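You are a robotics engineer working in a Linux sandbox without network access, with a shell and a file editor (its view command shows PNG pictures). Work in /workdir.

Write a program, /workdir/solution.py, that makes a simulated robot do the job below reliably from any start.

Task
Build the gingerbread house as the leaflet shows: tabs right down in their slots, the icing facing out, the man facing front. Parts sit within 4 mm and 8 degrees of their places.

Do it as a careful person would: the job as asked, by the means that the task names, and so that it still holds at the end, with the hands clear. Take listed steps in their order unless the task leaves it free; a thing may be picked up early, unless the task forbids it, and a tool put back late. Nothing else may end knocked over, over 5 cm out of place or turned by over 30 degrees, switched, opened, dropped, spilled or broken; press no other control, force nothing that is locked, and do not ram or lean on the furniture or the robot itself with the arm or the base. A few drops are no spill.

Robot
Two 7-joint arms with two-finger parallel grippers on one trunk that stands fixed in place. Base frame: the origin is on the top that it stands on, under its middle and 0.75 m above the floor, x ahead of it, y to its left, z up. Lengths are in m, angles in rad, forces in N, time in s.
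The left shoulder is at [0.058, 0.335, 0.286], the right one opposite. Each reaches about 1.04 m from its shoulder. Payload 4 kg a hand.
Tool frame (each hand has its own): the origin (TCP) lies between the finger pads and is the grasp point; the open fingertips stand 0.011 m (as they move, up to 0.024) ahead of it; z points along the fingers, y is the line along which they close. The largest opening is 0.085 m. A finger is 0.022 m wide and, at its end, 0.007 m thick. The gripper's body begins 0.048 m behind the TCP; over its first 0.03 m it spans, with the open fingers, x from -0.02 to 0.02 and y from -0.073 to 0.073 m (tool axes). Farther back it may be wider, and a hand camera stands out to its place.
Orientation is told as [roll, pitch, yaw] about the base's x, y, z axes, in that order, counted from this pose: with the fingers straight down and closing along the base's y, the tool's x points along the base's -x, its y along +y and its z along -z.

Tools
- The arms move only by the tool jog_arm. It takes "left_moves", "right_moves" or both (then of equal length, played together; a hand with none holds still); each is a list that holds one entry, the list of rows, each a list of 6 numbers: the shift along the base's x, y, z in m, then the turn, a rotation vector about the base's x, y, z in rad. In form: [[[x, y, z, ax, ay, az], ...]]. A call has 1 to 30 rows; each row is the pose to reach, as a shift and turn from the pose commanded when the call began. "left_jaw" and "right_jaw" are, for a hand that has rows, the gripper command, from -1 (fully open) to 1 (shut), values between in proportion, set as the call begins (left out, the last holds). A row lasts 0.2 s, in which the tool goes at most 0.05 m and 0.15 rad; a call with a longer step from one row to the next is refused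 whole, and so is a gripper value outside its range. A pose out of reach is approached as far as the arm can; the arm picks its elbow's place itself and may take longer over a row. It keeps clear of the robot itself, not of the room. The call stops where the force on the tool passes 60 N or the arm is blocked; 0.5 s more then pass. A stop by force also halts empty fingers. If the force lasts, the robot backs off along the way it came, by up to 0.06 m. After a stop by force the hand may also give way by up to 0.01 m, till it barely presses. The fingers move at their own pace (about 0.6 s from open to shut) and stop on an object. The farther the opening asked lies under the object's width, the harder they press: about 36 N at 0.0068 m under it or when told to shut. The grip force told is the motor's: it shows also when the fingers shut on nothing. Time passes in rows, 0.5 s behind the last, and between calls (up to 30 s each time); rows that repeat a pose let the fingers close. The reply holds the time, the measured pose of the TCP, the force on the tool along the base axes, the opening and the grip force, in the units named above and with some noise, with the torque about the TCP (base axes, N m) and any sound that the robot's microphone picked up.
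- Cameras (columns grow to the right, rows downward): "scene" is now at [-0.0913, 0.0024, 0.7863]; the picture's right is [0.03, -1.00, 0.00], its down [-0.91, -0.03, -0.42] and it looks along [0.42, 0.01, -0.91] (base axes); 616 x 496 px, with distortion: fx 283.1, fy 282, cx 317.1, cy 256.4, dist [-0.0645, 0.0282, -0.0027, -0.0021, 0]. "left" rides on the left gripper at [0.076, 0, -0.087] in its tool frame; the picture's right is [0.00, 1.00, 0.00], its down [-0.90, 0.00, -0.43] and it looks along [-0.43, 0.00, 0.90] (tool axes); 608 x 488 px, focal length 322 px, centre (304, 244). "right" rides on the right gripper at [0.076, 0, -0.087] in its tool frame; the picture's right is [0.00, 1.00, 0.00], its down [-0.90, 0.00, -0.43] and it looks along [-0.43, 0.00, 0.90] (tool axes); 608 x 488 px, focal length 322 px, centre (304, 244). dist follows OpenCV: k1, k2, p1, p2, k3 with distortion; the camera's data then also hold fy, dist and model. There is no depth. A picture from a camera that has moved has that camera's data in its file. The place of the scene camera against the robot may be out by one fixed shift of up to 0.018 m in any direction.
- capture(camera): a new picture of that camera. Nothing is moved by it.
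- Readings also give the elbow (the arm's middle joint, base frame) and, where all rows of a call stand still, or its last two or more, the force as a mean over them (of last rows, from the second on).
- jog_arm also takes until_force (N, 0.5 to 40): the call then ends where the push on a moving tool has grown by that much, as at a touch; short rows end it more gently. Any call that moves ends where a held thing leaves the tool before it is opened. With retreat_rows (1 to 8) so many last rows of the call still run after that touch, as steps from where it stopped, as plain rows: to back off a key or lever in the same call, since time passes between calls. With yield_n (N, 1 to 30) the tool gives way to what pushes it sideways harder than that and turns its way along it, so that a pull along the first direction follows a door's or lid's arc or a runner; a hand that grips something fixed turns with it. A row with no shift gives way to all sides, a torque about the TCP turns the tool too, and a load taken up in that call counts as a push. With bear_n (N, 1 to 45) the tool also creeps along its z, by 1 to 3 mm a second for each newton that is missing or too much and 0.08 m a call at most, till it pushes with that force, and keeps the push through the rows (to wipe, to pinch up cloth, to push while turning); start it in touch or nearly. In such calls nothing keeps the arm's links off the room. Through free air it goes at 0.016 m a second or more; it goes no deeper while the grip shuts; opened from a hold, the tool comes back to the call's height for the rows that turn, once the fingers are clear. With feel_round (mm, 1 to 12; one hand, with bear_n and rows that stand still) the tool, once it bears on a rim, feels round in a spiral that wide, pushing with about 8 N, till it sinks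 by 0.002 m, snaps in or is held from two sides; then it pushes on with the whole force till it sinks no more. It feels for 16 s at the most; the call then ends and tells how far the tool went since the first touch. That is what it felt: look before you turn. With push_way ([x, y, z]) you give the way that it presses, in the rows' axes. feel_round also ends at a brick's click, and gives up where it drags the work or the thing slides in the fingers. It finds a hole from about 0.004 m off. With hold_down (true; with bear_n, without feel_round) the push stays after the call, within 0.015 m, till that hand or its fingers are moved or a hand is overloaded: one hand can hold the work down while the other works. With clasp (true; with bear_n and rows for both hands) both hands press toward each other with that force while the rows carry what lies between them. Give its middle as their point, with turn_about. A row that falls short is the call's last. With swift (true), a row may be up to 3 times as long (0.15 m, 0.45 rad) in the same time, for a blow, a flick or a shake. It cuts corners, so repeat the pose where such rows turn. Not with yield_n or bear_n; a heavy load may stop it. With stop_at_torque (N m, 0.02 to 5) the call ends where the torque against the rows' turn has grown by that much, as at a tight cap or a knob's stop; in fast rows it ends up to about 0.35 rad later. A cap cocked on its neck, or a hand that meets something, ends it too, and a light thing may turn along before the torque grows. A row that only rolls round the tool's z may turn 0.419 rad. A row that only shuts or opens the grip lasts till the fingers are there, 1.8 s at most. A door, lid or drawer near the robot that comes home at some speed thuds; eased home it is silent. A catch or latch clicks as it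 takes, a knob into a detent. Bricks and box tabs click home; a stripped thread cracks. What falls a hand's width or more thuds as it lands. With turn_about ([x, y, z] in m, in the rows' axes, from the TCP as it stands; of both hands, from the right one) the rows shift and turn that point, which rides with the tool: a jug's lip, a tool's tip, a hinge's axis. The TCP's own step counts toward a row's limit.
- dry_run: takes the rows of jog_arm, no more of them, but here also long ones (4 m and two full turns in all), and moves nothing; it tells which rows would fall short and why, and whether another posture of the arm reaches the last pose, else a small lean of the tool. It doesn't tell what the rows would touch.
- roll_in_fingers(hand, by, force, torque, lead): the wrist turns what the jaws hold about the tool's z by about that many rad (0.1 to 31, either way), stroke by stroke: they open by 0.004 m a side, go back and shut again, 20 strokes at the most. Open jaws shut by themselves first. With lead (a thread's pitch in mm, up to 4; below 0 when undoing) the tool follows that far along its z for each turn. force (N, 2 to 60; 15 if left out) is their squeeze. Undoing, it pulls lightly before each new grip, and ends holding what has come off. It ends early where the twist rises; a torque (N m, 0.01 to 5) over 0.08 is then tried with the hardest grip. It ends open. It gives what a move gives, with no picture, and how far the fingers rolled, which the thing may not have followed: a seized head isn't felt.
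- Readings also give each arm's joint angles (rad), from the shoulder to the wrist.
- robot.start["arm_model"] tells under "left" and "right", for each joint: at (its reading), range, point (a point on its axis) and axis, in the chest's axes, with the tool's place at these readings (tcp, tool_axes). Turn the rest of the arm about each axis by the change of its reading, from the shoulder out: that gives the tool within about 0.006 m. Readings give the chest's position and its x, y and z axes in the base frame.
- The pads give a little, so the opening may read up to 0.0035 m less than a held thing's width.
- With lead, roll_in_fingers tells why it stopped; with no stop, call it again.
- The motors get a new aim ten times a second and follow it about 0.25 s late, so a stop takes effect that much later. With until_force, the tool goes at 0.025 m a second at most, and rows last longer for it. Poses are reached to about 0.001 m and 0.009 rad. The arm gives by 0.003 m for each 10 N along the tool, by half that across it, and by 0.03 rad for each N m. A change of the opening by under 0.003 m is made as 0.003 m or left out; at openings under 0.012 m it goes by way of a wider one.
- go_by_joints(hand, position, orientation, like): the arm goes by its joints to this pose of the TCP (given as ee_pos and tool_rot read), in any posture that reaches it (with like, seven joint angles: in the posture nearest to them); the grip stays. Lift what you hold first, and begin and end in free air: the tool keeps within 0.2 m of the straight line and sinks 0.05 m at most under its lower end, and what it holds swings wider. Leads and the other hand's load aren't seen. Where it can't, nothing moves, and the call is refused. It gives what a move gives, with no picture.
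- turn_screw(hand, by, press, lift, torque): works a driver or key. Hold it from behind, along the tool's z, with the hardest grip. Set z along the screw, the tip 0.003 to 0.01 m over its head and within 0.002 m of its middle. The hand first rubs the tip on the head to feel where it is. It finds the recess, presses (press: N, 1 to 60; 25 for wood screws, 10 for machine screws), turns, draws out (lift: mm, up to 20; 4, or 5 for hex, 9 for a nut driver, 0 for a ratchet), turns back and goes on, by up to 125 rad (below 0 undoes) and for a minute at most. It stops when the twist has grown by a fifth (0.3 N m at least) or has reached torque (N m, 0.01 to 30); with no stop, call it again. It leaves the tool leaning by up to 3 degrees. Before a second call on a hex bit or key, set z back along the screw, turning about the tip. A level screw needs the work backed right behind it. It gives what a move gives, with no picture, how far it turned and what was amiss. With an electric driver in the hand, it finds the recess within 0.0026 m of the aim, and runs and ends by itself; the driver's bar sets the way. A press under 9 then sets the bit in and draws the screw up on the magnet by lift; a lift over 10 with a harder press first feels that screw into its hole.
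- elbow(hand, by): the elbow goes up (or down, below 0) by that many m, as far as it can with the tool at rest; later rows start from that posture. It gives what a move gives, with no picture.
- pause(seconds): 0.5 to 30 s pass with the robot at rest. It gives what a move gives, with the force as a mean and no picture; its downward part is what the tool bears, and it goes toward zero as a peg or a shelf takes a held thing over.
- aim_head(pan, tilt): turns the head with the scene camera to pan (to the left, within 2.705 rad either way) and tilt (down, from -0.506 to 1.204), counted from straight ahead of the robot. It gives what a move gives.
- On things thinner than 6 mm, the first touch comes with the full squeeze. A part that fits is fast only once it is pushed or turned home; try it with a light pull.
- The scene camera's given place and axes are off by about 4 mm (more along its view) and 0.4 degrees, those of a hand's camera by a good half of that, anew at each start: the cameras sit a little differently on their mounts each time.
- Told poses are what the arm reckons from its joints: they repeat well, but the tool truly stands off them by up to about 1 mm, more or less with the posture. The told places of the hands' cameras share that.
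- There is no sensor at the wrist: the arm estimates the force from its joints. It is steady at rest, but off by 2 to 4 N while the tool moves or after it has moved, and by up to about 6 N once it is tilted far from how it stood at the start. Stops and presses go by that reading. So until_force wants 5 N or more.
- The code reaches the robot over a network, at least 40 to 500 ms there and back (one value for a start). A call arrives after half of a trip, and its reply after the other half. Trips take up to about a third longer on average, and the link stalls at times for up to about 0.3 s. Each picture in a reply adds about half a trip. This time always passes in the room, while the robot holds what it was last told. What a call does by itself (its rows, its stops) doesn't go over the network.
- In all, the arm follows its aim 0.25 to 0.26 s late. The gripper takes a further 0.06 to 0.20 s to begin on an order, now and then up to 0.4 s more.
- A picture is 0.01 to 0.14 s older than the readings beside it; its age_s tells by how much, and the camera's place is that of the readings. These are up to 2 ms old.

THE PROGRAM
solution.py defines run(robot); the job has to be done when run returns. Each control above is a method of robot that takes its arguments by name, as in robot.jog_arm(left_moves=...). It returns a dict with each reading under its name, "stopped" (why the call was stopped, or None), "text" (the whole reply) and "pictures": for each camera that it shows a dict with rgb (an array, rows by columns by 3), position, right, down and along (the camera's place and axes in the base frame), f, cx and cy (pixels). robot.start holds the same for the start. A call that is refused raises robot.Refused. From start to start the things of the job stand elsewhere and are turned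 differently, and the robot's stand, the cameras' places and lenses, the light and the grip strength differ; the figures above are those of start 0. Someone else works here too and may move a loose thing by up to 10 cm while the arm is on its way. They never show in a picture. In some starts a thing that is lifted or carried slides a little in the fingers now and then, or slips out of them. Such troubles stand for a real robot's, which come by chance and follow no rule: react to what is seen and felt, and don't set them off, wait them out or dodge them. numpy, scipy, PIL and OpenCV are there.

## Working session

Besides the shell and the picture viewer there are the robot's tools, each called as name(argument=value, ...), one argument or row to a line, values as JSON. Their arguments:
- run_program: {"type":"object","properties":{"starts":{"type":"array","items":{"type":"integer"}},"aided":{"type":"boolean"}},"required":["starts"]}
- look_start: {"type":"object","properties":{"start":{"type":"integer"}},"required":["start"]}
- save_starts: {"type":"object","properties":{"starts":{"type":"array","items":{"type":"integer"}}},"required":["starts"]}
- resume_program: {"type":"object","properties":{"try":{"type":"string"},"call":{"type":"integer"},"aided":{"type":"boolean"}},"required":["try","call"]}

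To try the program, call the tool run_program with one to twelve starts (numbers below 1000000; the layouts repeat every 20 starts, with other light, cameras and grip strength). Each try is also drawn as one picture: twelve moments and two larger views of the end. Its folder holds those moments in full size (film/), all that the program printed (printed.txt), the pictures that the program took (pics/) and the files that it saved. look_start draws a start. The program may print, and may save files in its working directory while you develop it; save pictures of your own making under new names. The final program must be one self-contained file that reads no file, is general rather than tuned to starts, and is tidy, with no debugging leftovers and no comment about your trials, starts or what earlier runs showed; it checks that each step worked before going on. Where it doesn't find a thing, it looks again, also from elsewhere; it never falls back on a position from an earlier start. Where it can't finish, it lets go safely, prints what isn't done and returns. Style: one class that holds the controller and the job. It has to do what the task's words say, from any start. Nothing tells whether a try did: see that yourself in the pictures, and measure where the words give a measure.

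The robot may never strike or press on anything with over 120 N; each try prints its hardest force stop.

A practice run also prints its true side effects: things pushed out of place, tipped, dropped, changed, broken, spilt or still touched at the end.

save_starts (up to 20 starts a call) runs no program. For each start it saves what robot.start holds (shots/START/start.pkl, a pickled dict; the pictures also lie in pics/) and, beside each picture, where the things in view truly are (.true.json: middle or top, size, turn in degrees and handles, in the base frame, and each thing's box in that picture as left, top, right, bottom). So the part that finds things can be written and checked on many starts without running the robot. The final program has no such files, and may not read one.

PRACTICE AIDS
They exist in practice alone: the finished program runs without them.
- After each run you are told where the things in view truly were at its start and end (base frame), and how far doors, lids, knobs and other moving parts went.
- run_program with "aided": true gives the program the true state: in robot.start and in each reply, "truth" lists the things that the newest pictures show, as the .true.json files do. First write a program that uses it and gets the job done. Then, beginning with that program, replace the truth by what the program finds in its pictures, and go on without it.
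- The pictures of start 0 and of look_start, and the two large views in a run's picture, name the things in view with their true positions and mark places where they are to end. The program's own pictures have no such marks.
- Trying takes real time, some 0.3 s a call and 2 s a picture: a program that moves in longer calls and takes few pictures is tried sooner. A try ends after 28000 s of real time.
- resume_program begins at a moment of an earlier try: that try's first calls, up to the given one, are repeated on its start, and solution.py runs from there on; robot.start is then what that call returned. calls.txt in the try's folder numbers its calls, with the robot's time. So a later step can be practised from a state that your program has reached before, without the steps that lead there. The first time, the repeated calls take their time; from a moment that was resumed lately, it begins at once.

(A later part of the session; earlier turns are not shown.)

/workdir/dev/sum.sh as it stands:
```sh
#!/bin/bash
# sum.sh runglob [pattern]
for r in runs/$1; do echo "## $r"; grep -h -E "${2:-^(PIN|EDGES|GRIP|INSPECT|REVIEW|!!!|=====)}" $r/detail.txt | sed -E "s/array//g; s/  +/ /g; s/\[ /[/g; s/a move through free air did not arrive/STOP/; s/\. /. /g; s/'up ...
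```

run_program(
  starts=[178,179,180,181,182,183,184,185,186,187,188,189],
)

```text
start 178: the program ran to its end; ended at 1677 s after 657 calls; force stops 0; side effects: none; picture: runs/024_start178/film.png
truly, at the start (base frame, m): door gable middle [0.298, -0.107, 0.076], turned 45.0 degrees; window gable middle [0.209, -0.018, 0.076], turned 45.0 degrees; gingerbread wall middle [0.616, 0.239, 0.043], turned 45.0 degrees; gingerbread wall middle [0.542, 0.314, 0.043], turned 45.0 degrees; gingerbread fir middle [0.35, -0.216, 0.054], turned 45.0 degrees; gingerbread fir middle [0.739, 0.187, 0.054], turned 45.0 degrees; gingerbread man middle [0.411, -0.157, 0.05], turned 45.0 degrees; gingerbread roof middle [0.157, -0.162, 0.05], turned 135.0 degrees; gingerbread roof middle [0.681, 0.363, 0.05], turned -45.0 degrees; candy stick middle [0.687, 0.067, 0.02], turned -154.0 degrees; lollipop middle [0.679, 0.127, 0.049], turned 45.0 degrees; lollipop middle [0.796, 0.244, 0.049], turned 45.0 degrees; gingerbread ground middle [0.442, 0.088, 0.019], turned 45.0 degrees; gingerbread leaflet middle [0.255, 0.267, 0.133], turned 43.0 degrees; gingerbread work board middle [0.47, 0.067, 0.013], turned 45.0 degrees; spinner lid middle [0.539, 0.685, 0.156], turned to -0.0 degrees (shut 0.0, open 100.0)
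truly, at the end (base frame, m): door gable middle [0.298, -0.107, 0.076], turned 45.0 degrees; window gable middle [0.518, -0.072, 0.023], turned 46.0 degrees; gingerbread wall middle [0.616, 0.239, 0.043], turned 45.0 degrees; gingerbread wall middle [0.542, 0.314, 0.043], turned 45.0 degrees; gingerbread fir middle [0.35, -0.216, 0.054], turned 45.0 degrees; gingerbread fir middle [0.739, 0.187, 0.054], turned 45.0 degrees; gingerbread man middle [0.411, -0.157, 0.05], turned 45.0 degrees; gingerbread roof middle [0.157, -0.161, 0.05], turned 135.0 degrees; gingerbread roof middle [0.681, 0.363, 0.05], turned -45.0 degrees; candy stick middle [0.687, 0.067, 0.02], turned -154.0 degrees; lollipop middle [0.679, 0.127, 0.049], turned 45.0 degrees; gingerbread ground middle [0.439, 0.093, 0.019], turned 44.0 degrees; gingerbread leaflet middle [0.255, 0.267, 0.133], turned 43.0 degrees; gingerbread work board middle [0.47, 0.067, 0.013], turned 45.0 degrees
truly, parts that move: spinner lid turns from 0 (shut) to 100 (open) degrees: -0 at the start, -0 to -0 on the way, -0 at the end; coffee mill crank turns from 0 (shut) to 360 (open) degrees: -0 at the start, -0 to -0 on the way, -0 at the end; spinner basket turns from 0 (shut) to 360 (open) degrees: -0 at the start, -0 to -0 on the way, -0 at the end
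window gable: a move through free air did not arrive
window gable: it has slipped out of the fingers
window gable: the fingers found no hold on its edges
window gable: the fingers found no hold on its edges
window gable: the fingers found no hold on its edges
window gable: the fingers found no hold on its edges
window gable: it has slipped out of the fingers
window gable: it does not stay where it was seen
window gable: it has slipped out of the fingers
Not done: window gable, door gable, wall, wall, roof, roof, candy stick, lollipop, lollipop, man, fir, fir
calls 657 t 1676.8 site [442.2   88.6   25.63   0.05  -0.04  45.01]

start 179: the program ran to its end; ended at 1759 s after 876 calls; force stops 0; side effects: gh lolly1 broken; picture: runs/024_start179/film.png
truly, at the start (base frame, m): door gable middle [0.263, -0.143, 0.076], turned 45.0 degrees; window gable middle [0.173, -0.053, 0.076], turned 45.0 degrees; gingerbread wall middle [0.581, 0.204, 0.043], turned 45.0 degrees; gingerbread wall middle [0.507, 0.278, 0.043], turned 45.0 degrees; gingerbread fir middle [0.315, -0.251, 0.054], turned 45.0 degrees; gingerbread fir middle [0.704, 0.152, 0.054], turned 45.0 degrees; gingerbread man middle [0.376, -0.192, 0.05], turned 45.0 degrees; gingerbread roof middle [0.121, -0.197, 0.05], turned 135.0 degrees; gingerbread roof middle [0.646, 0.328, 0.05], turned -45.0 degrees; candy stick middle [0.469, -0.141, 0.02], turned 9.0 degrees; lollipop middle [0.643, 0.092, 0.049], turned 45.0 degrees; lollipop middle [0.76, 0.209, 0.049], turned 45.0 degrees; gingerbread ground middle [0.407, 0.053, 0.019], turned 45.0 degrees; gingerbread work board middle [0.435, 0.032, 0.013], turned 45.0 degrees; gingerbread leaflet middle [0.23, 0.237, 0.133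], turned 45.0 degrees
truly, at the end (base frame, m): door gable middle [0.428, 0.032, 0.08], turned 45.0 degrees; window gable middle [0.356, 0.103, 0.08], turned -135.0 degrees; gingerbread wall middle [0.354, 0.031, 0.047], turned -45.0 degrees; gingerbread wall middle [0.429, 0.106, 0.047], turned 135.0 degrees; gingerbread fir middle [0.39, -0.06, 0.058], turned 45.0 degrees; gingerbread fir middle [0.52, 0.07, 0.058], turned 45.0 degrees; gingerbread man middle [0.438, -0.029, 0.054], turned 45.0 degrees; gingerbread roof middle [0.421, 0.098, 0.104], turned 135.0 degrees; gingerbread roof middle [0.362, 0.037, 0.104], turned -45.0 degrees; candy stick middle [0.391, 0.068, 0.14], turned -45.0 degrees; lollipop middle [0.458, 0.147, 0.052], turned 45.0 degrees; lollipop middle [0.312, 0.001, 0.052], turned 45.0 degrees; gingerbread ground middle [0.407, 0.053, 0.019], turned 45.0 degrees; gingerbread leaflet middle [0.23, 0.237, 0.133], turned 45.0 degrees; gingerbread work board middle [0.435, 0.032, 0.013], turned 45.0 degrees
truly, parts that move: coffee mill crank turns from 0 (shut) to 360 (open) degrees: -0 at the start, -0 to -0 on the way, -0 at the end; spinner lid turns from 0 (shut) to 100 (open) degrees: -0 at the start, -0 to -0 on the way, -0 at the end; spinner basket turns from 0 (shut) to 360 (open) degrees: -0 at the start, -0 to -0 on the way, -0 at the end
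lollipop: it has slipped out of the fingers
lollipop: it has slipped out of the fingers
lollipop: it does not stay where it was seen
lollipop: it does not stay where it was seen
lollipop: it does not go into its hole
The house is built.
calls 876 t 1759.1 site [406.87  53.15  25.52   0.01   0.04  44.98]

start 180: the program ran to its end; ended at 831 s after 279 calls; force stops 0; side effects: none; picture: runs/024_start180/film.png
truly, at the start (base frame, m): door gable middle [0.263, -0.143, 0.076], turned 45.0 degrees; window gable middle [0.173, -0.053, 0.076], turned 45.0 degrees; gingerbread wall middle [0.581, 0.204, 0.043], turned 45.0 degrees; gingerbread wall middle [0.507, 0.278, 0.043], turned 45.0 degrees; gingerbread fir middle [0.315, -0.251, 0.054], turned 45.0 degrees; gingerbread fir middle [0.704, 0.152, 0.054], turned 45.0 degrees; gingerbread man middle [0.376, -0.192, 0.05], turned 45.0 degrees; gingerbread roof middle [0.121, -0.197, 0.05], turned 135.0 degrees; gingerbread roof middle [0.646, 0.328, 0.05], turned -45.0 degrees; candy stick middle [0.713, 0.113, 0.02], turned 42.0 degrees; lollipop middle [0.643, 0.092, 0.049], turned 45.0 degrees; lollipop middle [0.76, 0.209, 0.049], turned 45.0 degrees; gingerbread leaflet middle [0.235, 0.241, 0.133], turned 45.0 degrees; gingerbread ground middle [0.407, 0.053, 0.019], turned 45.0 degrees; gingerbread work board middle [0.435, 0.032, 0.013], turned 45.0 degrees
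truly, at the end (base frame, m): door gable middle [0.263, -0.143, 0.076], turned 45.0 degrees; window gable middle [0.324, 0.138, 0.03], turned 175.0 degrees; gingerbread wall middle [0.581, 0.204, 0.043], turned 45.0 degrees; gingerbread wall middle [0.507, 0.278, 0.043], turned 45.0 degrees; gingerbread fir middle [0.315, -0.251, 0.054], turned 45.0 degrees; gingerbread fir middle [0.704, 0.152, 0.054], turned 45.0 degrees; gingerbread man middle [0.376, -0.192, 0.05], turned 45.0 degrees; gingerbread roof middle [0.121, -0.197, 0.05], turned 135.0 degrees; gingerbread roof middle [0.646, 0.328, 0.05], turned -45.0 degrees; candy stick middle [0.713, 0.113, 0.02], turned 42.0 degrees; lollipop middle [0.643, 0.092, 0.049], turned 45.0 degrees; gingerbread ground middle [0.407, 0.053, 0.019], turned 45.0 degrees; gingerbread leaflet middle [0.234, 0.242, 0.133], turned 45.0 degrees; gingerbread work board middle [0.435, 0.032, 0.013], turned 45.0 degrees
truly, parts that move: coffee mill crank turns from 0 (shut) to 360 (open) degrees: -0 at the start, -0 to -0 on the way, -0 at the end; spinner lid turns from 0 (shut) to 100 (open) degrees: -0 at the start, -0 to -0 on the way, -0 at the end; spinner basket turns from 0 (shut) to 360 (open) degrees: -0 at the start, -0 to -0 on the way, -0 at the end
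window gable: a move through free air did not arrive
window gable: it has slipped out of the fingers
window gable: the fingers found no hold on its edges
window gable: the fingers found no hold on its edges
window gable: the fingers found no hold on its edges
window gable: the fingers found no hold on its edges
window gable: the fingers found no hold on its edges
window gable: the fingers found no hold on its edges
window gable: the fingers found no hold on its edges
Not done: window gable, door gable, wall, wall, roof, roof, candy stick, lollipop, lollipop, man, fir, fir
calls 279 t 830.7 site [406.98  52.78  26.05   0.01   0.09  45.02]

start 181: the program ran to its end; ended at 867 s after 447 calls; force stops 0; side effects: none; picture: runs/024_start181/film.png
truly, at the start (base frame, m): door gable middle [0.263, -0.143, 0.076], turned 45.0 degrees; window gable middle [0.173, -0.053, 0.076], turned 45.0 degrees; gingerbread wall middle [0.581, 0.204, 0.043], turned 45.0 degrees; gingerbread wall middle [0.507, 0.278, 0.043], turned 45.0 degrees; gingerbread fir middle [0.315, -0.251, 0.054], turned 45.0 degrees; gingerbread fir middle [0.704, 0.152, 0.054], turned 45.0 degrees; gingerbread man middle [0.376, -0.192, 0.05], turned 45.0 degrees; gingerbread roof middle [0.121, -0.197, 0.05], turned 135.0 degrees; gingerbread roof middle [0.646, 0.328, 0.05], turned -45.0 degrees; candy stick middle [0.714, 0.1, 0.02], turned -124.0 degrees; lollipop middle [0.643, 0.092, 0.049], turned 45.0 degrees; lollipop middle [0.76, 0.209, 0.049], turned 45.0 degrees; gingerbread ground middle [0.407, 0.053, 0.019], turned 45.0 degrees; gingerbread leaflet middle [0.23, 0.237, 0.133], turned 45.0 degrees; gingerbread work board middle [0.435, 0.032, 0.013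], turned 45.0 degrees
truly, at the end (base frame, m): door gable middle [0.433, 0.027, 0.08], turned 45.0 degrees; window gable middle [0.356, 0.104, 0.08], turned -135.0 degrees; gingerbread wall middle [0.353, 0.031, 0.047], turned -45.0 degrees; gingerbread wall middle [0.429, 0.106, 0.047], turned 135.0 degrees; gingerbread fir middle [0.39, -0.06, 0.058], turned 45.0 degrees; gingerbread fir middle [0.52, 0.07, 0.058], turned 45.0 degrees; gingerbread man middle [0.438, -0.028, 0.054], turned 45.0 degrees; gingerbread roof middle [0.421, 0.099, 0.104], turned 135.0 degrees; gingerbread roof middle [0.362, 0.038, 0.104], turned -45.0 degrees; candy stick middle [0.391, 0.069, 0.14], turned 135.0 degrees; lollipop middle [0.458, 0.147, 0.052], turned 45.0 degrees; lollipop middle [0.313, 0.001, 0.052], turned 45.0 degrees; gingerbread ground middle [0.407, 0.053, 0.019], turned 45.0 degrees; gingerbread leaflet middle [0.23, 0.237, 0.133], turned 45.0 degrees; gingerbread work board middle [0.435, 0.032, 0.013], turned 45.0 degrees
truly, parts that move: coffee mill crank turns from 0 (shut) to 360 (open) degrees: -0 at the start, -0 to -0 on the way, -0 at the end; spinner lid turns from 0 (shut) to 100 (open) degrees: -0 at the start, -0 to -0 on the way, -0 at the end; spinner basket turns from 0 (shut) to 360 (open) degrees: -0 at the start, -0 to -0 on the way, -0 at the end
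roof: it has slipped out of the fingers
roof: it has slipped out of the fingers
candy stick: it has slipped out of the fingers
lollipop: a move through free air did not arrive
Not done: door gable
calls 447 t 866.6 site [407.36  53.56  26.26   0.02   0.02  45.09]

start 182: the program ran to its end; ended at 954 s after 458 calls; force stops 0; side effects: none; picture: runs/024_start182/film.png
truly, at the start (base frame, m): door gable middle [0.263, -0.143, 0.076], turned 45.0 degrees; window gable middle [0.173, -0.053, 0.076], turned 45.0 degrees; gingerbread wall middle [0.581, 0.204, 0.043], turned 45.0 degrees; gingerbread wall middle [0.507, 0.278, 0.043], turned 45.0 degrees; gingerbread fir middle [0.315, -0.251, 0.054], turned 45.0 degrees; gingerbread fir middle [0.704, 0.152, 0.054], turned 45.0 degrees; gingerbread man middle [0.376, -0.192, 0.05], turned 45.0 degrees; gingerbread roof middle [0.121, -0.197, 0.05], turned 135.0 degrees; gingerbread roof middle [0.646, 0.328, 0.05], turned -45.0 degrees; candy stick middle [0.214, -0.079, 0.02], turned -145.0 degrees; lollipop middle [0.643, 0.092, 0.049], turned 45.0 degrees; lollipop middle [0.76, 0.209, 0.049], turned 45.0 degrees; gingerbread leaflet middle [0.224, 0.232, 0.133], turned 46.0 degrees; gingerbread ground middle [0.407, 0.053, 0.019], turned 45.0 degrees; gingerbread work board middle [0.435, 0.032, 0.013], turned 45.0 degrees
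truly, at the end (base frame, m): door gable middle [0.427, 0.032, 0.08], turned 45.0 degrees; window gable middle [0.356, 0.104, 0.08], turned -135.0 degrees; gingerbread wall middle [0.353, 0.031, 0.047], turned -45.0 degrees; gingerbread wall middle [0.429, 0.106, 0.047], turned 135.0 degrees; gingerbread fir middle [0.39, -0.06, 0.058], turned 45.0 degrees; gingerbread fir middle [0.52, 0.07, 0.058], turned 45.0 degrees; gingerbread man middle [0.438, -0.029, 0.054], turned 44.0 degrees; gingerbread roof middle [0.422, 0.098, 0.104], turned 135.0 degrees; gingerbread roof middle [0.361, 0.038, 0.104], turned -45.0 degrees; candy stick middle [0.391, 0.069, 0.14], turned -45.0 degrees; lollipop middle [0.458, 0.147, 0.052], turned 45.0 degrees; lollipop middle [0.312, 0.001, 0.052], turned -135.0 degrees; gingerbread ground middle [0.407, 0.053, 0.019], turned 45.0 degrees; gingerbread leaflet middle [0.224, 0.232, 0.133], turned 46.0 degrees; gingerbread work board middle [0.435, 0.032, 0.013], turned 45.0 degrees
truly, parts that move: coffee mill crank turns from 0 (shut) to 360 (open) degrees: -0 at the start, -0 to -0 on the way, -0 at the end; spinner lid turns from 0 (shut) to 100 (open) degrees: -0 at the start, -0 to -0 on the way, -0 at the end; spinner basket turns from 0 (shut) to 360 (open) degrees: -0 at the start, -0 to -0 on the way, -0 at the end
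wall: it has slipped out of the fingers
lollipop: it has slipped out of the fingers
lollipop: it is nowhere to be seen
The house is built.
calls 458 t 954.3 site [406.69  52.96  25.99   0.03   0.04  45.01]

start 183: the program ran to its end; ended at 1048 s after 534 calls; force stops 0; side effects: none; picture: runs/024_start183/film.png
truly, at the start (base frame, m): door gable middle [0.263, -0.143, 0.076], turned 45.0 degrees; window gable middle [0.173, -0.053, 0.076], turned 45.0 degrees; gingerbread wall middle [0.581, 0.204, 0.043], turned 45.0 degrees; gingerbread wall middle [0.507, 0.278, 0.043], turned 45.0 degrees; gingerbread fir middle [0.315, -0.251, 0.054], turned 45.0 degrees; gingerbread fir middle [0.704, 0.152, 0.054], turned 45.0 degrees; gingerbread man middle [0.376, -0.192, 0.05], turned 45.0 degrees; gingerbread roof middle [0.121, -0.197, 0.05], turned 135.0 degrees; gingerbread roof middle [0.646, 0.328, 0.05], turned -45.0 degrees; candy stick middle [0.445, -0.102, 0.02], turned 44.0 degrees; lollipop middle [0.643, 0.092, 0.049], turned 45.0 degrees; lollipop middle [0.76, 0.209, 0.049], turned 45.0 degrees; gingerbread ground middle [0.407, 0.053, 0.019], turned 45.0 degrees; gingerbread leaflet middle [0.23, 0.237, 0.133], turned 45.0 degrees; gingerbread work board middle [0.435, 0.032, 0.013], turned 45.0 degrees
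truly, at the end (base frame, m): door gable middle [0.427, 0.032, 0.08], turned 45.0 degrees; window gable middle [0.356, 0.103, 0.08], turned -135.0 degrees; gingerbread wall middle [0.354, 0.031, 0.047], turned -45.0 degrees; gingerbread wall middle [0.429, 0.105, 0.047], turned 135.0 degrees; gingerbread fir middle [0.39, -0.06, 0.058], turned 45.0 degrees; gingerbread fir middle [0.52, 0.07, 0.058], turned 45.0 degrees; gingerbread man middle [0.437, -0.03, 0.054], turned 45.0 degrees; gingerbread roof middle [0.421, 0.098, 0.104], turned 135.0 degrees; gingerbread roof middle [0.362, 0.037, 0.104], turned -45.0 degrees; candy stick middle [0.391, 0.068, 0.14], turned 135.0 degrees; lollipop middle [0.458, 0.146, 0.052], turned 45.0 degrees; lollipop middle [0.313, 0.001, 0.052], turned 45.0 degrees; gingerbread ground middle [0.407, 0.053, 0.019], turned 45.0 degrees; gingerbread leaflet middle [0.23, 0.237, 0.133], turned 45.0 degrees; gingerbread work board middle [0.435, 0.032, 0.013], turned 45.0 degrees
truly, parts that move: coffee mill crank turns from 0 (shut) to 360 (open) degrees: -0 at the start, -0 to -0 on the way, -0 at the end; spinner lid turns from 0 (shut) to 100 (open) degrees: -0 at the start, -0 to -0 on the way, -0 at the end; spinner basket turns from 0 (shut) to 360 (open) degrees: -0 at the start, -0 to -0 on the way, -0 at the end
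candy stick: it has slipped out of the fingers
candy stick: it has slipped out of the fingers
man: it is not in the hand
The house is built.
calls 534 t 1047.8 site [406.82  52.71  26.45  -0.    -0.01  45.22]

start 184: the program ran to its end; ended at 2038 s after 1000 calls; force stops 0; side effects: none; picture: runs/024_start184/film.png
truly, at the start (base frame, m): door gable middle [0.263, -0.143, 0.076], turned 45.0 degrees; window gable middle [0.173, -0.053, 0.076], turned 45.0 degrees; gingerbread wall middle [0.581, 0.204, 0.043], turned 45.0 degrees; gingerbread wall middle [0.507, 0.278, 0.043], turned 45.0 degrees; gingerbread fir middle [0.315, -0.251, 0.054], turned 45.0 degrees; gingerbread fir middle [0.704, 0.152, 0.054], turned 45.0 degrees; gingerbread man middle [0.376, -0.192, 0.05], turned 45.0 degrees; gingerbread roof middle [0.121, -0.197, 0.05], turned 135.0 degrees; gingerbread roof middle [0.646, 0.328, 0.05], turned -45.0 degrees; candy stick middle [0.566, -0.055, 0.02], turned 30.0 degrees; lollipop middle [0.643, 0.092, 0.049], turned 45.0 degrees; lollipop middle [0.76, 0.209, 0.049], turned 45.0 degrees; gingerbread ground middle [0.407, 0.053, 0.019], turned 45.0 degrees; gingerbread leaflet middle [0.23, 0.237, 0.133], turned 45.0 degrees; gingerbread work board middle [0.435, 0.032, 0.013], turned 45.0 degrees
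truly, at the end (base frame, m): door gable middle [0.428, 0.032, 0.08], turned 45.0 degrees; window gable middle [0.356, 0.104, 0.08], turned -135.0 degrees; gingerbread wall middle [0.353, 0.031, 0.047], turned -45.0 degrees; gingerbread wall middle [0.429, 0.106, 0.047], turned 135.0 degrees; gingerbread fir middle [0.315, -0.251, 0.054], turned 45.0 degrees; gingerbread fir middle [0.704, 0.152, 0.054], turned 45.0 degrees; gingerbread man middle [0.376, -0.192, 0.05], turned 45.0 degrees; gingerbread roof middle [0.421, 0.098, 0.104], turned 135.0 degrees; gingerbread roof middle [0.362, 0.037, 0.104], turned -45.0 degrees; candy stick middle [0.391, 0.068, 0.14], turned -45.0 degrees; lollipop middle [0.458, 0.147, 0.052], turned -135.0 degrees; lollipop middle [0.169, -0.174, 0.021], turned 47.0 degrees; gingerbread ground middle [0.407, 0.053, 0.019], turned 45.0 degrees; gingerbread work board middle [0.435, 0.032, 0.013], turned 45.0 degrees; gingerbread leaflet middle [0.23, 0.237, 0.133], turned 45.0 degrees
truly, parts that move: coffee mill crank turns from 0 (shut) to 360 (open) degrees: -0 at the start, -0 to -0 on the way, -0 at the end; spinner lid turns from 0 (shut) to 100 (open) degrees: -0 at the start, -0 to -0 on the way, -0 at the end; spinner basket turns from 0 (shut) to 360 (open) degrees: -0 at the start, -0 to -0 on the way, -0 at the end
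lollipop: it has slipped out of the fingers
lollipop: it has slipped out of the fingers
lollipop: it has slipped out of the fingers
lollipop: it does not stay where it was seen
lollipop: it does not stay where it was seen
lollipop: it does not stay where it was seen
lollipop: it does not stay where it was seen
robot.capture(camera=camera)["pictures"][camera]
              ~~~~~~~~~~~~~~~~~~^^^^^^^^^^^^^^^
  File "solution.py", line 1577, in call
    if s.n > s.limit: raise KeyboardInterrupt('too many calls')
                      ^^^^^^^^^^^^^^^^^^^^^^^^^^^^^^^^^^^^^^^^^
KeyboardInterrupt: too many calls

calls 1001 t 2038.1 site [405.92  53.21  26.12   0.14   0.15  44.94]

start 185: the program ran to its end; ended at 866 s after 459 calls; force stops 0; side effects: none; picture: runs/024_start185/film.png
truly, at the start (base frame, m): door gable middle [0.263, -0.143, 0.076], turned 45.0 degrees; window gable middle [0.173, -0.053, 0.076], turned 45.0 degrees; gingerbread wall middle [0.581, 0.204, 0.043], turned 45.0 degrees; gingerbread wall middle [0.507, 0.278, 0.043], turned 45.0 degrees; gingerbread fir middle [0.315, -0.251, 0.054], turned 45.0 degrees; gingerbread fir middle [0.704, 0.152, 0.054], turned 45.0 degrees; gingerbread man middle [0.376, -0.192, 0.05], turned 45.0 degrees; gingerbread roof middle [0.121, -0.197, 0.05], turned 135.0 degrees; gingerbread roof middle [0.646, 0.328, 0.05], turned -45.0 degrees; candy stick middle [0.498, -0.051, 0.02], turned -134.0 degrees; lollipop middle [0.643, 0.092, 0.049], turned 45.0 degrees; lollipop middle [0.76, 0.209, 0.049], turned 45.0 degrees; gingerbread leaflet middle [0.23, 0.237, 0.133], turned 45.0 degrees; gingerbread ground middle [0.407, 0.053, 0.019], turned 45.0 degrees; gingerbread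 work board middle [0.435, 0.032, 0.013], turned 45.0 degrees
truly, at the end (base frame, m): door gable middle [0.428, 0.032, 0.08], turned 45.0 degrees; window gable middle [0.356, 0.104, 0.08], turned -136.0 degrees; gingerbread wall middle [0.354, 0.032, 0.047], turned -45.0 degrees; gingerbread wall middle [0.429, 0.106, 0.047], turned 135.0 degrees; gingerbread fir middle [0.39, -0.06, 0.058], turned 45.0 degrees; gingerbread fir middle [0.52, 0.07, 0.058], turned 45.0 degrees; gingerbread man middle [0.437, -0.029, 0.054], turned 45.0 degrees; gingerbread roof middle [0.421, 0.098, 0.104], turned 135.0 degrees; gingerbread roof middle [0.362, 0.038, 0.104], turned -45.0 degrees; candy stick middle [0.391, 0.068, 0.14], turned 135.0 degrees; lollipop middle [0.458, 0.147, 0.052], turned 45.0 degrees; lollipop middle [0.312, 0.001, 0.052], turned -135.0 degrees; gingerbread ground middle [0.407, 0.053, 0.019], turned 45.0 degrees; gingerbread leaflet middle [0.23, 0.237, 0.133], turned 45.0 degrees; gingerbread work board middle [0.435, 0.032, 0.013], turned 45.0 degrees
truly, parts that move: coffee mill crank turns from 0 (shut) to 360 (open) degrees: -0 at the start, -0 to -0 on the way, -0 at the end; spinner lid turns from 0 (shut) to 100 (open) degrees: -0 at the start, -0 to -0 on the way, -0 at the end; spinner basket turns from 0 (shut) to 360 (open) degrees: -0 at the start, -0 to -0 on the way, -0 at the end
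lollipop: it has slipped out of the fingers
fir: it has slipped out of the fingers
The house is built.
calls 459 t 865.4 site [406.7   53.08  25.78   0.06   0.09  44.96]

start 186: the program ran to its end; ended at 763 s after 422 calls; force stops 0; side effects: none; picture: runs/024_start186/film.png
truly, at the start (base frame, m): door gable middle [0.263, -0.143, 0.076], turned 45.0 degrees; window gable middle [0.173, -0.053, 0.076], turned 45.0 degrees; gingerbread wall middle [0.581, 0.204, 0.043], turned 45.0 degrees; gingerbread wall middle [0.507, 0.278, 0.043], turned 45.0 degrees; gingerbread fir middle [0.315, -0.251, 0.054], turned 45.0 degrees; gingerbread fir middle [0.704, 0.152, 0.054], turned 45.0 degrees; gingerbread man middle [0.376, -0.192, 0.05], turned 45.0 degrees; gingerbread roof middle [0.121, -0.197, 0.05], turned 135.0 degrees; gingerbread roof middle [0.646, 0.328, 0.05], turned -45.0 degrees; candy stick middle [0.542, -0.097, 0.02], turned 52.0 degrees; lollipop middle [0.643, 0.092, 0.049], turned 45.0 degrees; lollipop middle [0.76, 0.209, 0.049], turned 45.0 degrees; gingerbread ground middle [0.407, 0.053, 0.019], turned 45.0 degrees; gingerbread work board middle [0.435, 0.032, 0.013], turned 45.0 degrees; gingerbread leaflet middle [0.23, 0.237, 0.133], turned 45.0 degrees
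truly, at the end (base frame, m): door gable middle [0.427, 0.032, 0.08], turned 45.0 degrees; window gable middle [0.356, 0.104, 0.08], turned -135.0 degrees; gingerbread wall middle [0.354, 0.031, 0.047], turned -45.0 degrees; gingerbread wall middle [0.429, 0.106, 0.047], turned 135.0 degrees; gingerbread fir middle [0.39, -0.06, 0.058], turned 45.0 degrees; gingerbread fir middle [0.52, 0.07, 0.058], turned 45.0 degrees; gingerbread man middle [0.437, -0.029, 0.054], turned 45.0 degrees; gingerbread roof middle [0.421, 0.098, 0.104], turned 135.0 degrees; gingerbread roof middle [0.362, 0.038, 0.104], turned -45.0 degrees; candy stick middle [0.391, 0.068, 0.14], turned 135.0 degrees; lollipop middle [0.459, 0.147, 0.052], turned 45.0 degrees; lollipop middle [0.313, 0.001, 0.052], turned 45.0 degrees; gingerbread ground middle [0.407, 0.053, 0.019], turned 45.0 degrees; gingerbread leaflet middle [0.23, 0.237, 0.133], turned 45.0 degrees; gingerbread work board middle [0.435, 0.032, 0.013], turned 45.0 degrees
truly, parts that move: coffee mill crank turns from 0 (shut) to 360 (open) degrees: -0 at the start, -0 to -0 on the way, -0 at the end; spinner lid turns from 0 (shut) to 100 (open) degrees: -0 at the start, -0 to -0 on the way, -0 at the end; spinner basket turns from 0 (shut) to 360 (open) degrees: -0 at the start, -0 to -0 on the way, -0 at the end
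roof: it has slipped out of the fingers
The house is built.
calls 422 t 763.0 site [407.04  53.14  26.38   0.03  -0.03  44.93]

start 187: the program ran to its end; ended at 735 s after 414 calls; force stops 0; side effects: none; picture: runs/024_start187/film.png
truly, at the start (base frame, m): door gable middle [0.298, -0.107, 0.076], turned 45.0 degrees; window gable middle [0.209, -0.018, 0.076], turned 45.0 degrees; gingerbread wall middle [0.616, 0.239, 0.043], turned 45.0 degrees; gingerbread wall middle [0.542, 0.314, 0.043], turned 45.0 degrees; gingerbread fir middle [0.35, -0.216, 0.054], turned 45.0 degrees; gingerbread fir middle [0.739, 0.187, 0.054], turned 45.0 degrees; gingerbread man middle [0.411, -0.157, 0.05], turned 45.0 degrees; gingerbread roof middle [0.157, -0.162, 0.05], turned 135.0 degrees; gingerbread roof middle [0.681, 0.363, 0.05], turned -45.0 degrees; candy stick middle [0.604, -0.02, 0.02], turned -150.0 degrees; lollipop middle [0.679, 0.127, 0.049], turned 45.0 degrees; lollipop middle [0.796, 0.244, 0.049], turned 45.0 degrees; gingerbread leaflet middle [0.265, 0.272, 0.133], turned 45.0 degrees; gingerbread ground middle [0.442, 0.088, 0.019], turned 45.0 degrees; gingerbread work board middle [0.47, 0.067, 0.013], turned 45.0 degrees
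truly, at the end (base frame, m): door gable middle [0.463, 0.067, 0.08], turned 45.0 degrees; window gable middle [0.391, 0.139, 0.08], turned -135.0 degrees; gingerbread wall middle [0.389, 0.066, 0.047], turned -45.0 degrees; gingerbread wall middle [0.464, 0.141, 0.047], turned 135.0 degrees; gingerbread fir middle [0.425, -0.025, 0.058], turned 45.0 degrees; gingerbread fir middle [0.555, 0.106, 0.058], turned 45.0 degrees; gingerbread man middle [0.473, 0.007, 0.054], turned 44.0 degrees; gingerbread roof middle [0.456, 0.134, 0.104], turned 135.0 degrees; gingerbread roof middle [0.397, 0.073, 0.104], turned -45.0 degrees; candy stick middle [0.427, 0.104, 0.14], turned 135.0 degrees; lollipop middle [0.493, 0.183, 0.052], turned 45.0 degrees; lollipop middle [0.348, 0.037, 0.052], turned 45.0 degrees; gingerbread ground middle [0.442, 0.089, 0.019], turned 45.0 degrees; gingerbread leaflet middle [0.265, 0.272, 0.133], turned 45.0 degrees; gingerbread work board middle [0.47, 0.067, 0.013], turned 45.0 degrees
truly, parts that move: coffee mill crank turns from 0 (shut) to 360 (open) degrees: -0 at the start, -0 to -0 on the way, -0 at the end; spinner lid turns from 0 (shut) to 100 (open) degrees: -0 at the start, -0 to -0 on the way, -0 at the end; spinner basket turns from 0 (shut) to 360 (open) degrees: -0 at the start, -0 to -0 on the way, -0 at the end
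The house is built.
calls 414 t 735.1 site [441.89  88.21  25.62   0.04   0.04  45.02]

start 188: the program ran to its end; ended at 705 s after 430 calls; force stops 0; side effects: none; picture: runs/024_start188/film.png
truly, at the start (base frame, m): door gable middle [0.263, -0.143, 0.076], turned 45.0 degrees; window gable middle [0.173, -0.053, 0.076], turned 45.0 degrees; gingerbread wall middle [0.581, 0.204, 0.043], turned 45.0 degrees; gingerbread wall middle [0.507, 0.278, 0.043], turned 45.0 degrees; gingerbread fir middle [0.315, -0.251, 0.054], turned 45.0 degrees; gingerbread fir middle [0.704, 0.152, 0.054], turned 45.0 degrees; gingerbread man middle [0.376, -0.192, 0.05], turned 45.0 degrees; gingerbread roof middle [0.121, -0.197, 0.05], turned 135.0 degrees; gingerbread roof middle [0.646, 0.328, 0.05], turned -45.0 degrees; candy stick middle [0.524, -0.057, 0.02], turned 45.0 degrees; lollipop middle [0.643, 0.092, 0.049], turned 45.0 degrees; lollipop middle [0.76, 0.209, 0.049], turned 45.0 degrees; gingerbread leaflet middle [0.23, 0.237, 0.133], turned 45.0 degrees; gingerbread ground middle [0.407, 0.053, 0.019], turned 45.0 degrees; gingerbread work board middle [0.435, 0.032, 0.013], turned 45.0 degrees
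truly, at the end (base frame, m): door gable middle [0.427, 0.032, 0.08], turned 45.0 degrees; window gable middle [0.356, 0.103, 0.08], turned -135.0 degrees; gingerbread wall middle [0.354, 0.031, 0.047], turned -46.0 degrees; gingerbread wall middle [0.429, 0.105, 0.047], turned 135.0 degrees; gingerbread fir middle [0.39, -0.06, 0.058], turned 45.0 degrees; gingerbread fir middle [0.52, 0.07, 0.058], turned 45.0 degrees; gingerbread man middle [0.437, -0.029, 0.054], turned 44.0 degrees; gingerbread roof middle [0.421, 0.098, 0.104], turned 135.0 degrees; gingerbread roof middle [0.362, 0.037, 0.104], turned -45.0 degrees; candy stick middle [0.391, 0.068, 0.14], turned -45.0 degrees; lollipop middle [0.458, 0.147, 0.052], turned 45.0 degrees; lollipop middle [0.312, 0.001, 0.052], turned 45.0 degrees; gingerbread ground middle [0.407, 0.053, 0.019], turned 45.0 degrees; gingerbread leaflet middle [0.23, 0.237, 0.133], turned 45.0 degrees; gingerbread work board middle [0.435, 0.032, 0.013], turned 45.0 degrees
truly, parts that move: coffee mill crank turns from 0 (shut) to 360 (open) degrees: -0 at the start, -0 to -0 on the way, -0 at the end; spinner lid turns from 0 (shut) to 100 (open) degrees: -0 at the start, -0 to -0 on the way, -0 at the end; spinner basket turns from 0 (shut) to 360 (open) degrees: -0 at the start, -0 to -0 on the way, -0 at the end
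candy stick: it has slipped out of the fingers
fir: it has slipped out of the fingers
The house is built.
calls 430 t 705.0 site [406.33  53.99  26.81   0.12   0.07  45.  ]

start 189: the program ran to its end; ended at 628 s after 309 calls; force stops 0; side effects: none; picture: runs/024_start189/film.png
truly, at the start (base frame, m): door gable middle [0.263, -0.143, 0.076], turned 45.0 degrees; window gable middle [0.173, -0.053, 0.076], turned 45.0 degrees; gingerbread wall middle [0.581, 0.204, 0.043], turned 45.0 degrees; gingerbread wall middle [0.507, 0.278, 0.043], turned 45.0 degrees; gingerbread fir middle [0.315, -0.251, 0.054], turned 45.0 degrees; gingerbread fir middle [0.704, 0.152, 0.054], turned 45.0 degrees; gingerbread man middle [0.376, -0.192, 0.05], turned 45.0 degrees; gingerbread roof middle [0.121, -0.197, 0.05], turned 135.0 degrees; gingerbread roof middle [0.646, 0.328, 0.05], turned -45.0 degrees; candy stick middle [0.622, 0.02, 0.02], turned -130.0 degrees; lollipop middle [0.643, 0.092, 0.049], turned 45.0 degrees; lollipop middle [0.76, 0.209, 0.049], turned 45.0 degrees; gingerbread leaflet middle [0.23, 0.237, 0.133], turned 45.0 degrees; gingerbread ground middle [0.407, 0.053, 0.019], turned 45.0 degrees; gingerbread work board middle [0.435, 0.032, 0.013], turned 45.0 degrees; spinner lid middle [0.503, 0.649, 0.156], turned to -0.0 degrees (shut 0.0, open 100.0)
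truly, at the end (base frame, m): door gable middle [0.427, 0.032, 0.08], turned 44.0 degrees; window gable middle [0.356, 0.104, 0.08], turned -135.0 degrees; gingerbread wall middle [0.354, 0.032, 0.047], turned -45.0 degrees; gingerbread wall middle [0.428, 0.106, 0.047], turned 135.0 degrees; gingerbread fir middle [0.39, -0.06, 0.058], turned 45.0 degrees; gingerbread fir middle [0.52, 0.07, 0.058], turned 45.0 degrees; gingerbread man middle [0.438, -0.029, 0.054], turned 45.0 degrees; gingerbread roof middle [0.421, 0.099, 0.104], turned 135.0 degrees; gingerbread roof middle [0.362, 0.038, 0.104], turned -45.0 degrees; candy stick middle [0.391, 0.068, 0.14], turned 135.0 degrees; lollipop middle [0.458, 0.147, 0.052], turned 45.0 degrees; lollipop middle [0.313, 0.002, 0.052], turned 45.0 degrees; gingerbread ground middle [0.407, 0.053, 0.019], turned 45.0 degrees; gingerbread leaflet middle [0.23, 0.237, 0.133], turned 45.0 degrees; gingerbread work board middle [0.435, 0.032, 0.013], turned 45.0 degrees
truly, parts that move: spinner lid turns from 0 (shut) to 100 (open) degrees: -0 at the start, -0 to -0 on the way, -0 at the end; coffee mill crank turns from 0 (shut) to 360 (open) degrees: -0 at the start, -0 to -0 on the way, -0 at the end; spinner basket turns from 0 (shut) to 360 (open) degrees: -0 at the start, -0 to -0 on the way, -0 at the end
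The house is built.
calls 309 t 628.0 site [407.13  53.39  25.86   0.09   0.    44.98]
```

```bash
cd /workdir; dev/sum.sh "024_start181" "^(PIN|EDGES|INSPECT|REVIEW|!!!|=====|DRAG|SEATED)" 130; dev/sum.sh "024_start178" "^(PIN|EDGES|GRIP|INSPECT|REVIEW|!!!|=====|DRAG|NOEDGES|NOPLAN)" 150 | head -70
```

```text
## runs/024_start181
===== window gable call 21
SEATED window gable [0.23 0.53 0.57 0.16 -0.05 0.12]
INSPECT window gable 0.7 0.4 m 0.64/295
===== door gable call 43
SEATED door gable [0.05 -0.73 0.59 -0.26 -0.26 -0.38]
INSPECT door gable 0.5 0.5 m 0.76/522
===== wall call 65
SEATED wall [-0.22 -0.22 -0.65 -0.06 0.38 -0.06]
INSPECT wall 0.9 1.0 m 0.78/207
===== wall call 91
SEATED wall [-0.33 -0.19 -0.63 0.26 0.06 -0.11]
INSPECT wall 1.3 1.4 m 0.72/174
===== roof call 117
!!! FORCED DROP roof 5 18
!!! roof: it has slipped out of the fingers
PIN 0 roof m 0.84/708 (([-217., 10., 2.]), ([-0.03, 1. , -0. ])) TRUE? [] 61.6
PIN 1 roof m 0.84/708 (([-217., 10., 2.]), ([-0.03, 1. , -0. ])) TRUE? [] 49.5
EDGES roof right [-40. 0. 37.3] offers True gap 6.0 cost 1.8
!!! roof: it has slipped out of the fingers
PIN 2 roof m 0.76/3097 (([-121., -13., 4.]), ([0., -1., -0.])) TRUE? [] 47.4
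PIN 3 roof m 0.76/3097 (([-121., -13., 4.]), ([0., -1., -0.])) TRUE? [] 33.2
EDGES roof right [-40. 0. 37.3] offers True gap 4.7 cost 1.8
PIN 4 roof m 0.46/617 (([-5., -91., 188.]), ([-0.02, -0.11, 0.99])) TRUE? [] 5.5
PIN 5 roof m 0.48/649 (([-5., -92., 191.]), ([-0.01, -0.02, 1. ])) TRUE? [] 5.8
SEATED roof [0.89 -0.77 0.08 0.35 -0.16 0.1 ]
INSPECT roof 1.4 0.5 m 0.77/438
===== roof call 244
SEATED roof [0.71 -0.59 0.23 7.4 -0.37 -0.14]
INSPECT roof 1.7 0.6 m 0.75/547
===== candy stick call 272
!!! FORCED DROP candy stick 11 12
!!! candy stick: it has slipped out of the fingers
PIN 6 candy stick m 0.40/453 (([0., 27., 116.]), ([0., -0., 1.])) TRUE? [] 10.7
PIN 7 candy stick m 0.35/616 (([0., 27., 116.]), ([-0., 0., 1.])) TRUE? [] 11.1
SEATED candy stick [-0.12 -0.07 -0.05 -0.1 -0.4 0.11]
INSPECT candy stick 0.4 0.4 m 0.39/195
===== lollipop call 319
!!! FORCED DROP lollipop 9 11
!!! lollipop: STOP
SEATED lollipop [-0.19 0.29 -0.03 0.09 0.17 0.04]
INSPECT lollipop 0.6 0.3 m 0.81/122
===== lollipop call 346
SEATED lollipop [-0.5 -0.11 -0.02 0.19 0.05 0.26]
INSPECT lollipop 0.5 0.4 m 0.83/122
===== man call 374
SEATED man [0.27 1.62 -1.34 -0.17 0.33 -0.15]
INSPECT man 0.5 0.7 m 0.62/197
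===== fir call 395
SEATED fir [-0.36 -0.71 -0.25 -0.24 0.73 0.03]
INSPECT fir 0.9 1.4 m 0.65/274
===== fir call 411
SEATED fir [-0.7 -0.51 0.21 -0.21 1.04 0.26]
INSPECT fir 0.5 1.9 m 0.67/296
REVIEW door gable 4.6 4.1 m 0.61/516 TRUE? []
REVIEW window gable 0.5 0.3 m 0.66/143 TRUE? []
REVIEW wall 1.2 0.6 m 0.81/13 TRUE? []
REVIEW wall 0.6 0.5 m 0.27/14 TRUE? []
REVIEW roof 1.6 0.6 m 0.73/2108 TRUE? []
REVIEW roof 1.2 0.7 m 0.69/1555 TRUE? []
REVIEW fir 1.5 0.6 m 0.53/660 TRUE? []
REVIEW fir 0.8 1.0 m 0.53/661 TRUE? []
REVIEW man 0.7 0.4 m 0.60/512 TRUE? []
REVIEW lollipop 0.7 0.3 m 0.62/354 TRUE? []
REVIEW lollipop 0.7 0.4 m 0.72/369 TRUE? []
REVIEW candy stick 0.4 0.3 m 0.39/697 TRUE? []
!!! Not done: door gable
## runs/024_start178
===== window gable call 21
GRIP window gable left 7.6/4.2
!!! FORCED DROP window gable 15 28
!!! window gable: STOP
!!! window gable: it has slipped out of the fingers
PIN 0 window gable m 0.62/1051 (([2., 77., 4.]), ([0.01, 1. , 0. ])) TRUE? [] 18.4
PIN 1 window gable m 0.64/1174 (([2., 77., 4.]), ([-0., 1., 0.])) TRUE? [] 22.1
EDGES window gable right [0. 0. -2.5] offers True gap 3.6 cost 2.7
!!! window gable: the fingers found no hold on its edges
PIN 2 window gable m 0.61/1047 (([2., 77., 4.]), ([0.01, 1. , -0. ])) TRUE? [] 20.0
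PIN 3 window gable m 0.64/1185 (([2., 77., 4.]), ([-0., 1., -0.])) TRUE? [] 21.9
EDGES window gable left [0. 0. 125.5] offers False gap 2.3 cost 8.4
GRIP window gable left 26.0/4.8
PIN 4 window gable m 0.61/742 (([-100., 79., 4.]), ([0. , 1. , -0.01])) TRUE? [] 53.6
PIN 5 window gable m 0.65/980 (([-100., 79., 4.]), ([0., 1., -0.])) TRUE? [] 44.3
EDGES window gable right [0. 0. -2.5] offers True gap 17.6 cost 2.2
GRIP window gable right 58.5/0.0 56.3/0.5 55.7/0.4 55.7/0.5 54.3/0.5 53.5/0.3
!!! window gable: the fingers found no hold on its edges
PIN 6 window gable m 0.65/945 (([-97., 82., 4.]), ([0.01, 1. , -0.01])) TRUE? [] 41.7
PIN 7 window gable m 0.67/1091 (([-97., 82., 4.]), ([0., 1., 0.])) TRUE? [] 20.2
EDGES window gable right [0. 0. -2.5] offers True gap 12.0 cost 8.2
GRIP window gable right 58.5/0.1 57.7/0.6 56.8/0.2 55.7/0.5 54.9/0.4 53.5/0.2
!!! window gable: the fingers found no hold on its edges
PIN 8 window gable m 0.63/908 (([-90., 84., 4.]), ([0.01, 1. , -0.01])) TRUE? [] 18.0
PIN 9 window gable m 0.68/1192 (([-90., 84., 4.]), ([0., 1., 0.])) TRUE? [] 17.8
DRAG window gable
PIN 10 window gable m 0.65/1062 (([-90., 72., 4.]), ([0., 1., 0.])) TRUE? [] 17.7
PIN 11 window gable m 0.67/1202 (([-90., 72., 4.]), ([0., 1., 0.])) TRUE? [] 18.1
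EDGES window gable right [0. 0. -2.5] offers True gap 18.0 cost 2.2
GRIP window gable right 57.7/0.8 57.1/0.6 56.3/1.1 55.7/1.1 55.7/0.2 54.9/1.1 54.9/0.0 54.0/0.7 52.9/0.6
!!! window gable: the fingers found no hold on its edges
PIN 12 window gable m 0.65/1095 (([-85., 90., 8.]), ([-0.18, 0.94, 0.28])) TRUE? [] 22.8
PIN 13 window gable m 0.65/1099 (([-85., 90., 8.]), ([-0.18, 0.94, 0.28])) TRUE? [] 21.3
EDGES window gable left [0. 0. 125.5] offers False gap 16.5 cost 7.3
GRIP window gable left 26.0/4.4
PIN 14 window gable m 0.74/575 (([-59., -162., -3.]), ([0.09, 1. , -0.01])) TRUE? [] 20.0
PIN 15 window gable m 0.74/575 (([-59., -162., -3.]), ([0.09, 1. , -0.01])) TRUE? [] 21.5
EDGES window gable left [0. 0. 125.5] offers False gap 8.8 cost 7.3
GRIP window gable left 26.0/4.1
PIN 16 window gable m 0.70/540 (([-60., -160., -4.]), ([0.09, 1. , -0.01])) TRUE? [] 27.6
PIN 17 window gable m 0.70/540 (([-60., -160., -4.]), ([0.09, 1. , -0.01])) TRUE? [] 21.3
EDGES window gable left [0. 0. 125.5] offers False gap 8.4 cost 7.3
GRIP window gable left 35.3/0.4 25.5/3.0
PIN 18 window gable m 0.62/451 (([-61., -159., -4.]), ([0.1 , 0.99, 0.01])) TRUE? [] 20.0
PIN 19 window gable m 0.62/451 (([-61., -159., -4.]), ([0.1 , 0.99, 0.01])) TRUE? [] 21.4
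EDGES window gable left [0. 0. 125.5] offers False gap 9.3 cost 7.2
GRIP window gable left 25.5/1.8 25.5/2.7
!!! window gable: it has slipped out of the fingers
PIN 20 window gable m 0.62/457 (([-61., -161., -4.]), ([0.1 , 0.99, 0. ])) TRUE? [] 21.3
PIN 21 window gable m 0.62/457 (([-61., -161., -4.]), ([0.1 , 0.99, 0. ])) TRUE? [] 20.1
EDGES window gable right [0. 0. 125.5] offers False gap 9.1 cost 9.5
GRIP window gable right 25.5/3.2
PIN 22 window gable m 0.66/492 (([-60., -160., -4.]), ([0.1 , 0.99, 0.01])) TRUE? [] 20.2
PIN 23 window gable m 0.66/492 (([-60., -160., -4.]), ([0.1 , 0.99, 0.01])) TRUE? [] 17.9
EDGES window gable left [0. 0. 125.5] offers False gap 9.0 cost 7.2
GRIP window gable left 25.5/3.3
PIN 24 window gable m 0.63/453 (([-61., -159., -4.]), ([0.1 , 0.99, 0. ])) TRUE? [] 17.8
PIN 25 window gable m 0.63/453 (([-61., -159., -4.]), ([0.1 , 0.99, 0. ])) TRUE? [] 17.9
EDGES window gable left [0. 0. 125.5] offers False gap 9.0 cost 7.2
GRIP window gable left 25.5/2.5 25.5/3.4
PIN 26 window gable m 0.65/485 (([-61., -160., -4.]), ([0.1 , 0.99, 0. ])) TRUE? [] 18.9
PIN 27 window gable m 0.65/485 (([-61., -160., -4.]), ([0.1 , 0.99, 0. ])) TRUE? [] 17.6
EDGES window gable left [0. 0. 125.5] offers False gap 8.9 cost 7.3
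GRIP window gable left 25.2/2.5 25.2/3.3
PIN 28 window gable m 0.52/379 (([-62., -162., -4.]), ([0.11, 0.99, -0. ])) TRUE? [] 18.1
PIN 29 window gable m 0.52/379 (([-62., -162., -4.]), ([0.11, 0.99, -0. ])) TRUE? [] 19.1
EDGES window gable left [0. 0. 125.5] offers False gap 8.7 cost 7.3
GRIP window gable left 25.2/2.2 25.2/2.9
PIN 30 window gable m 0.53/373 (([-61., -160., -4.]), ([0.11, 0.99, 0.01])) TRUE? [] 20.2
```

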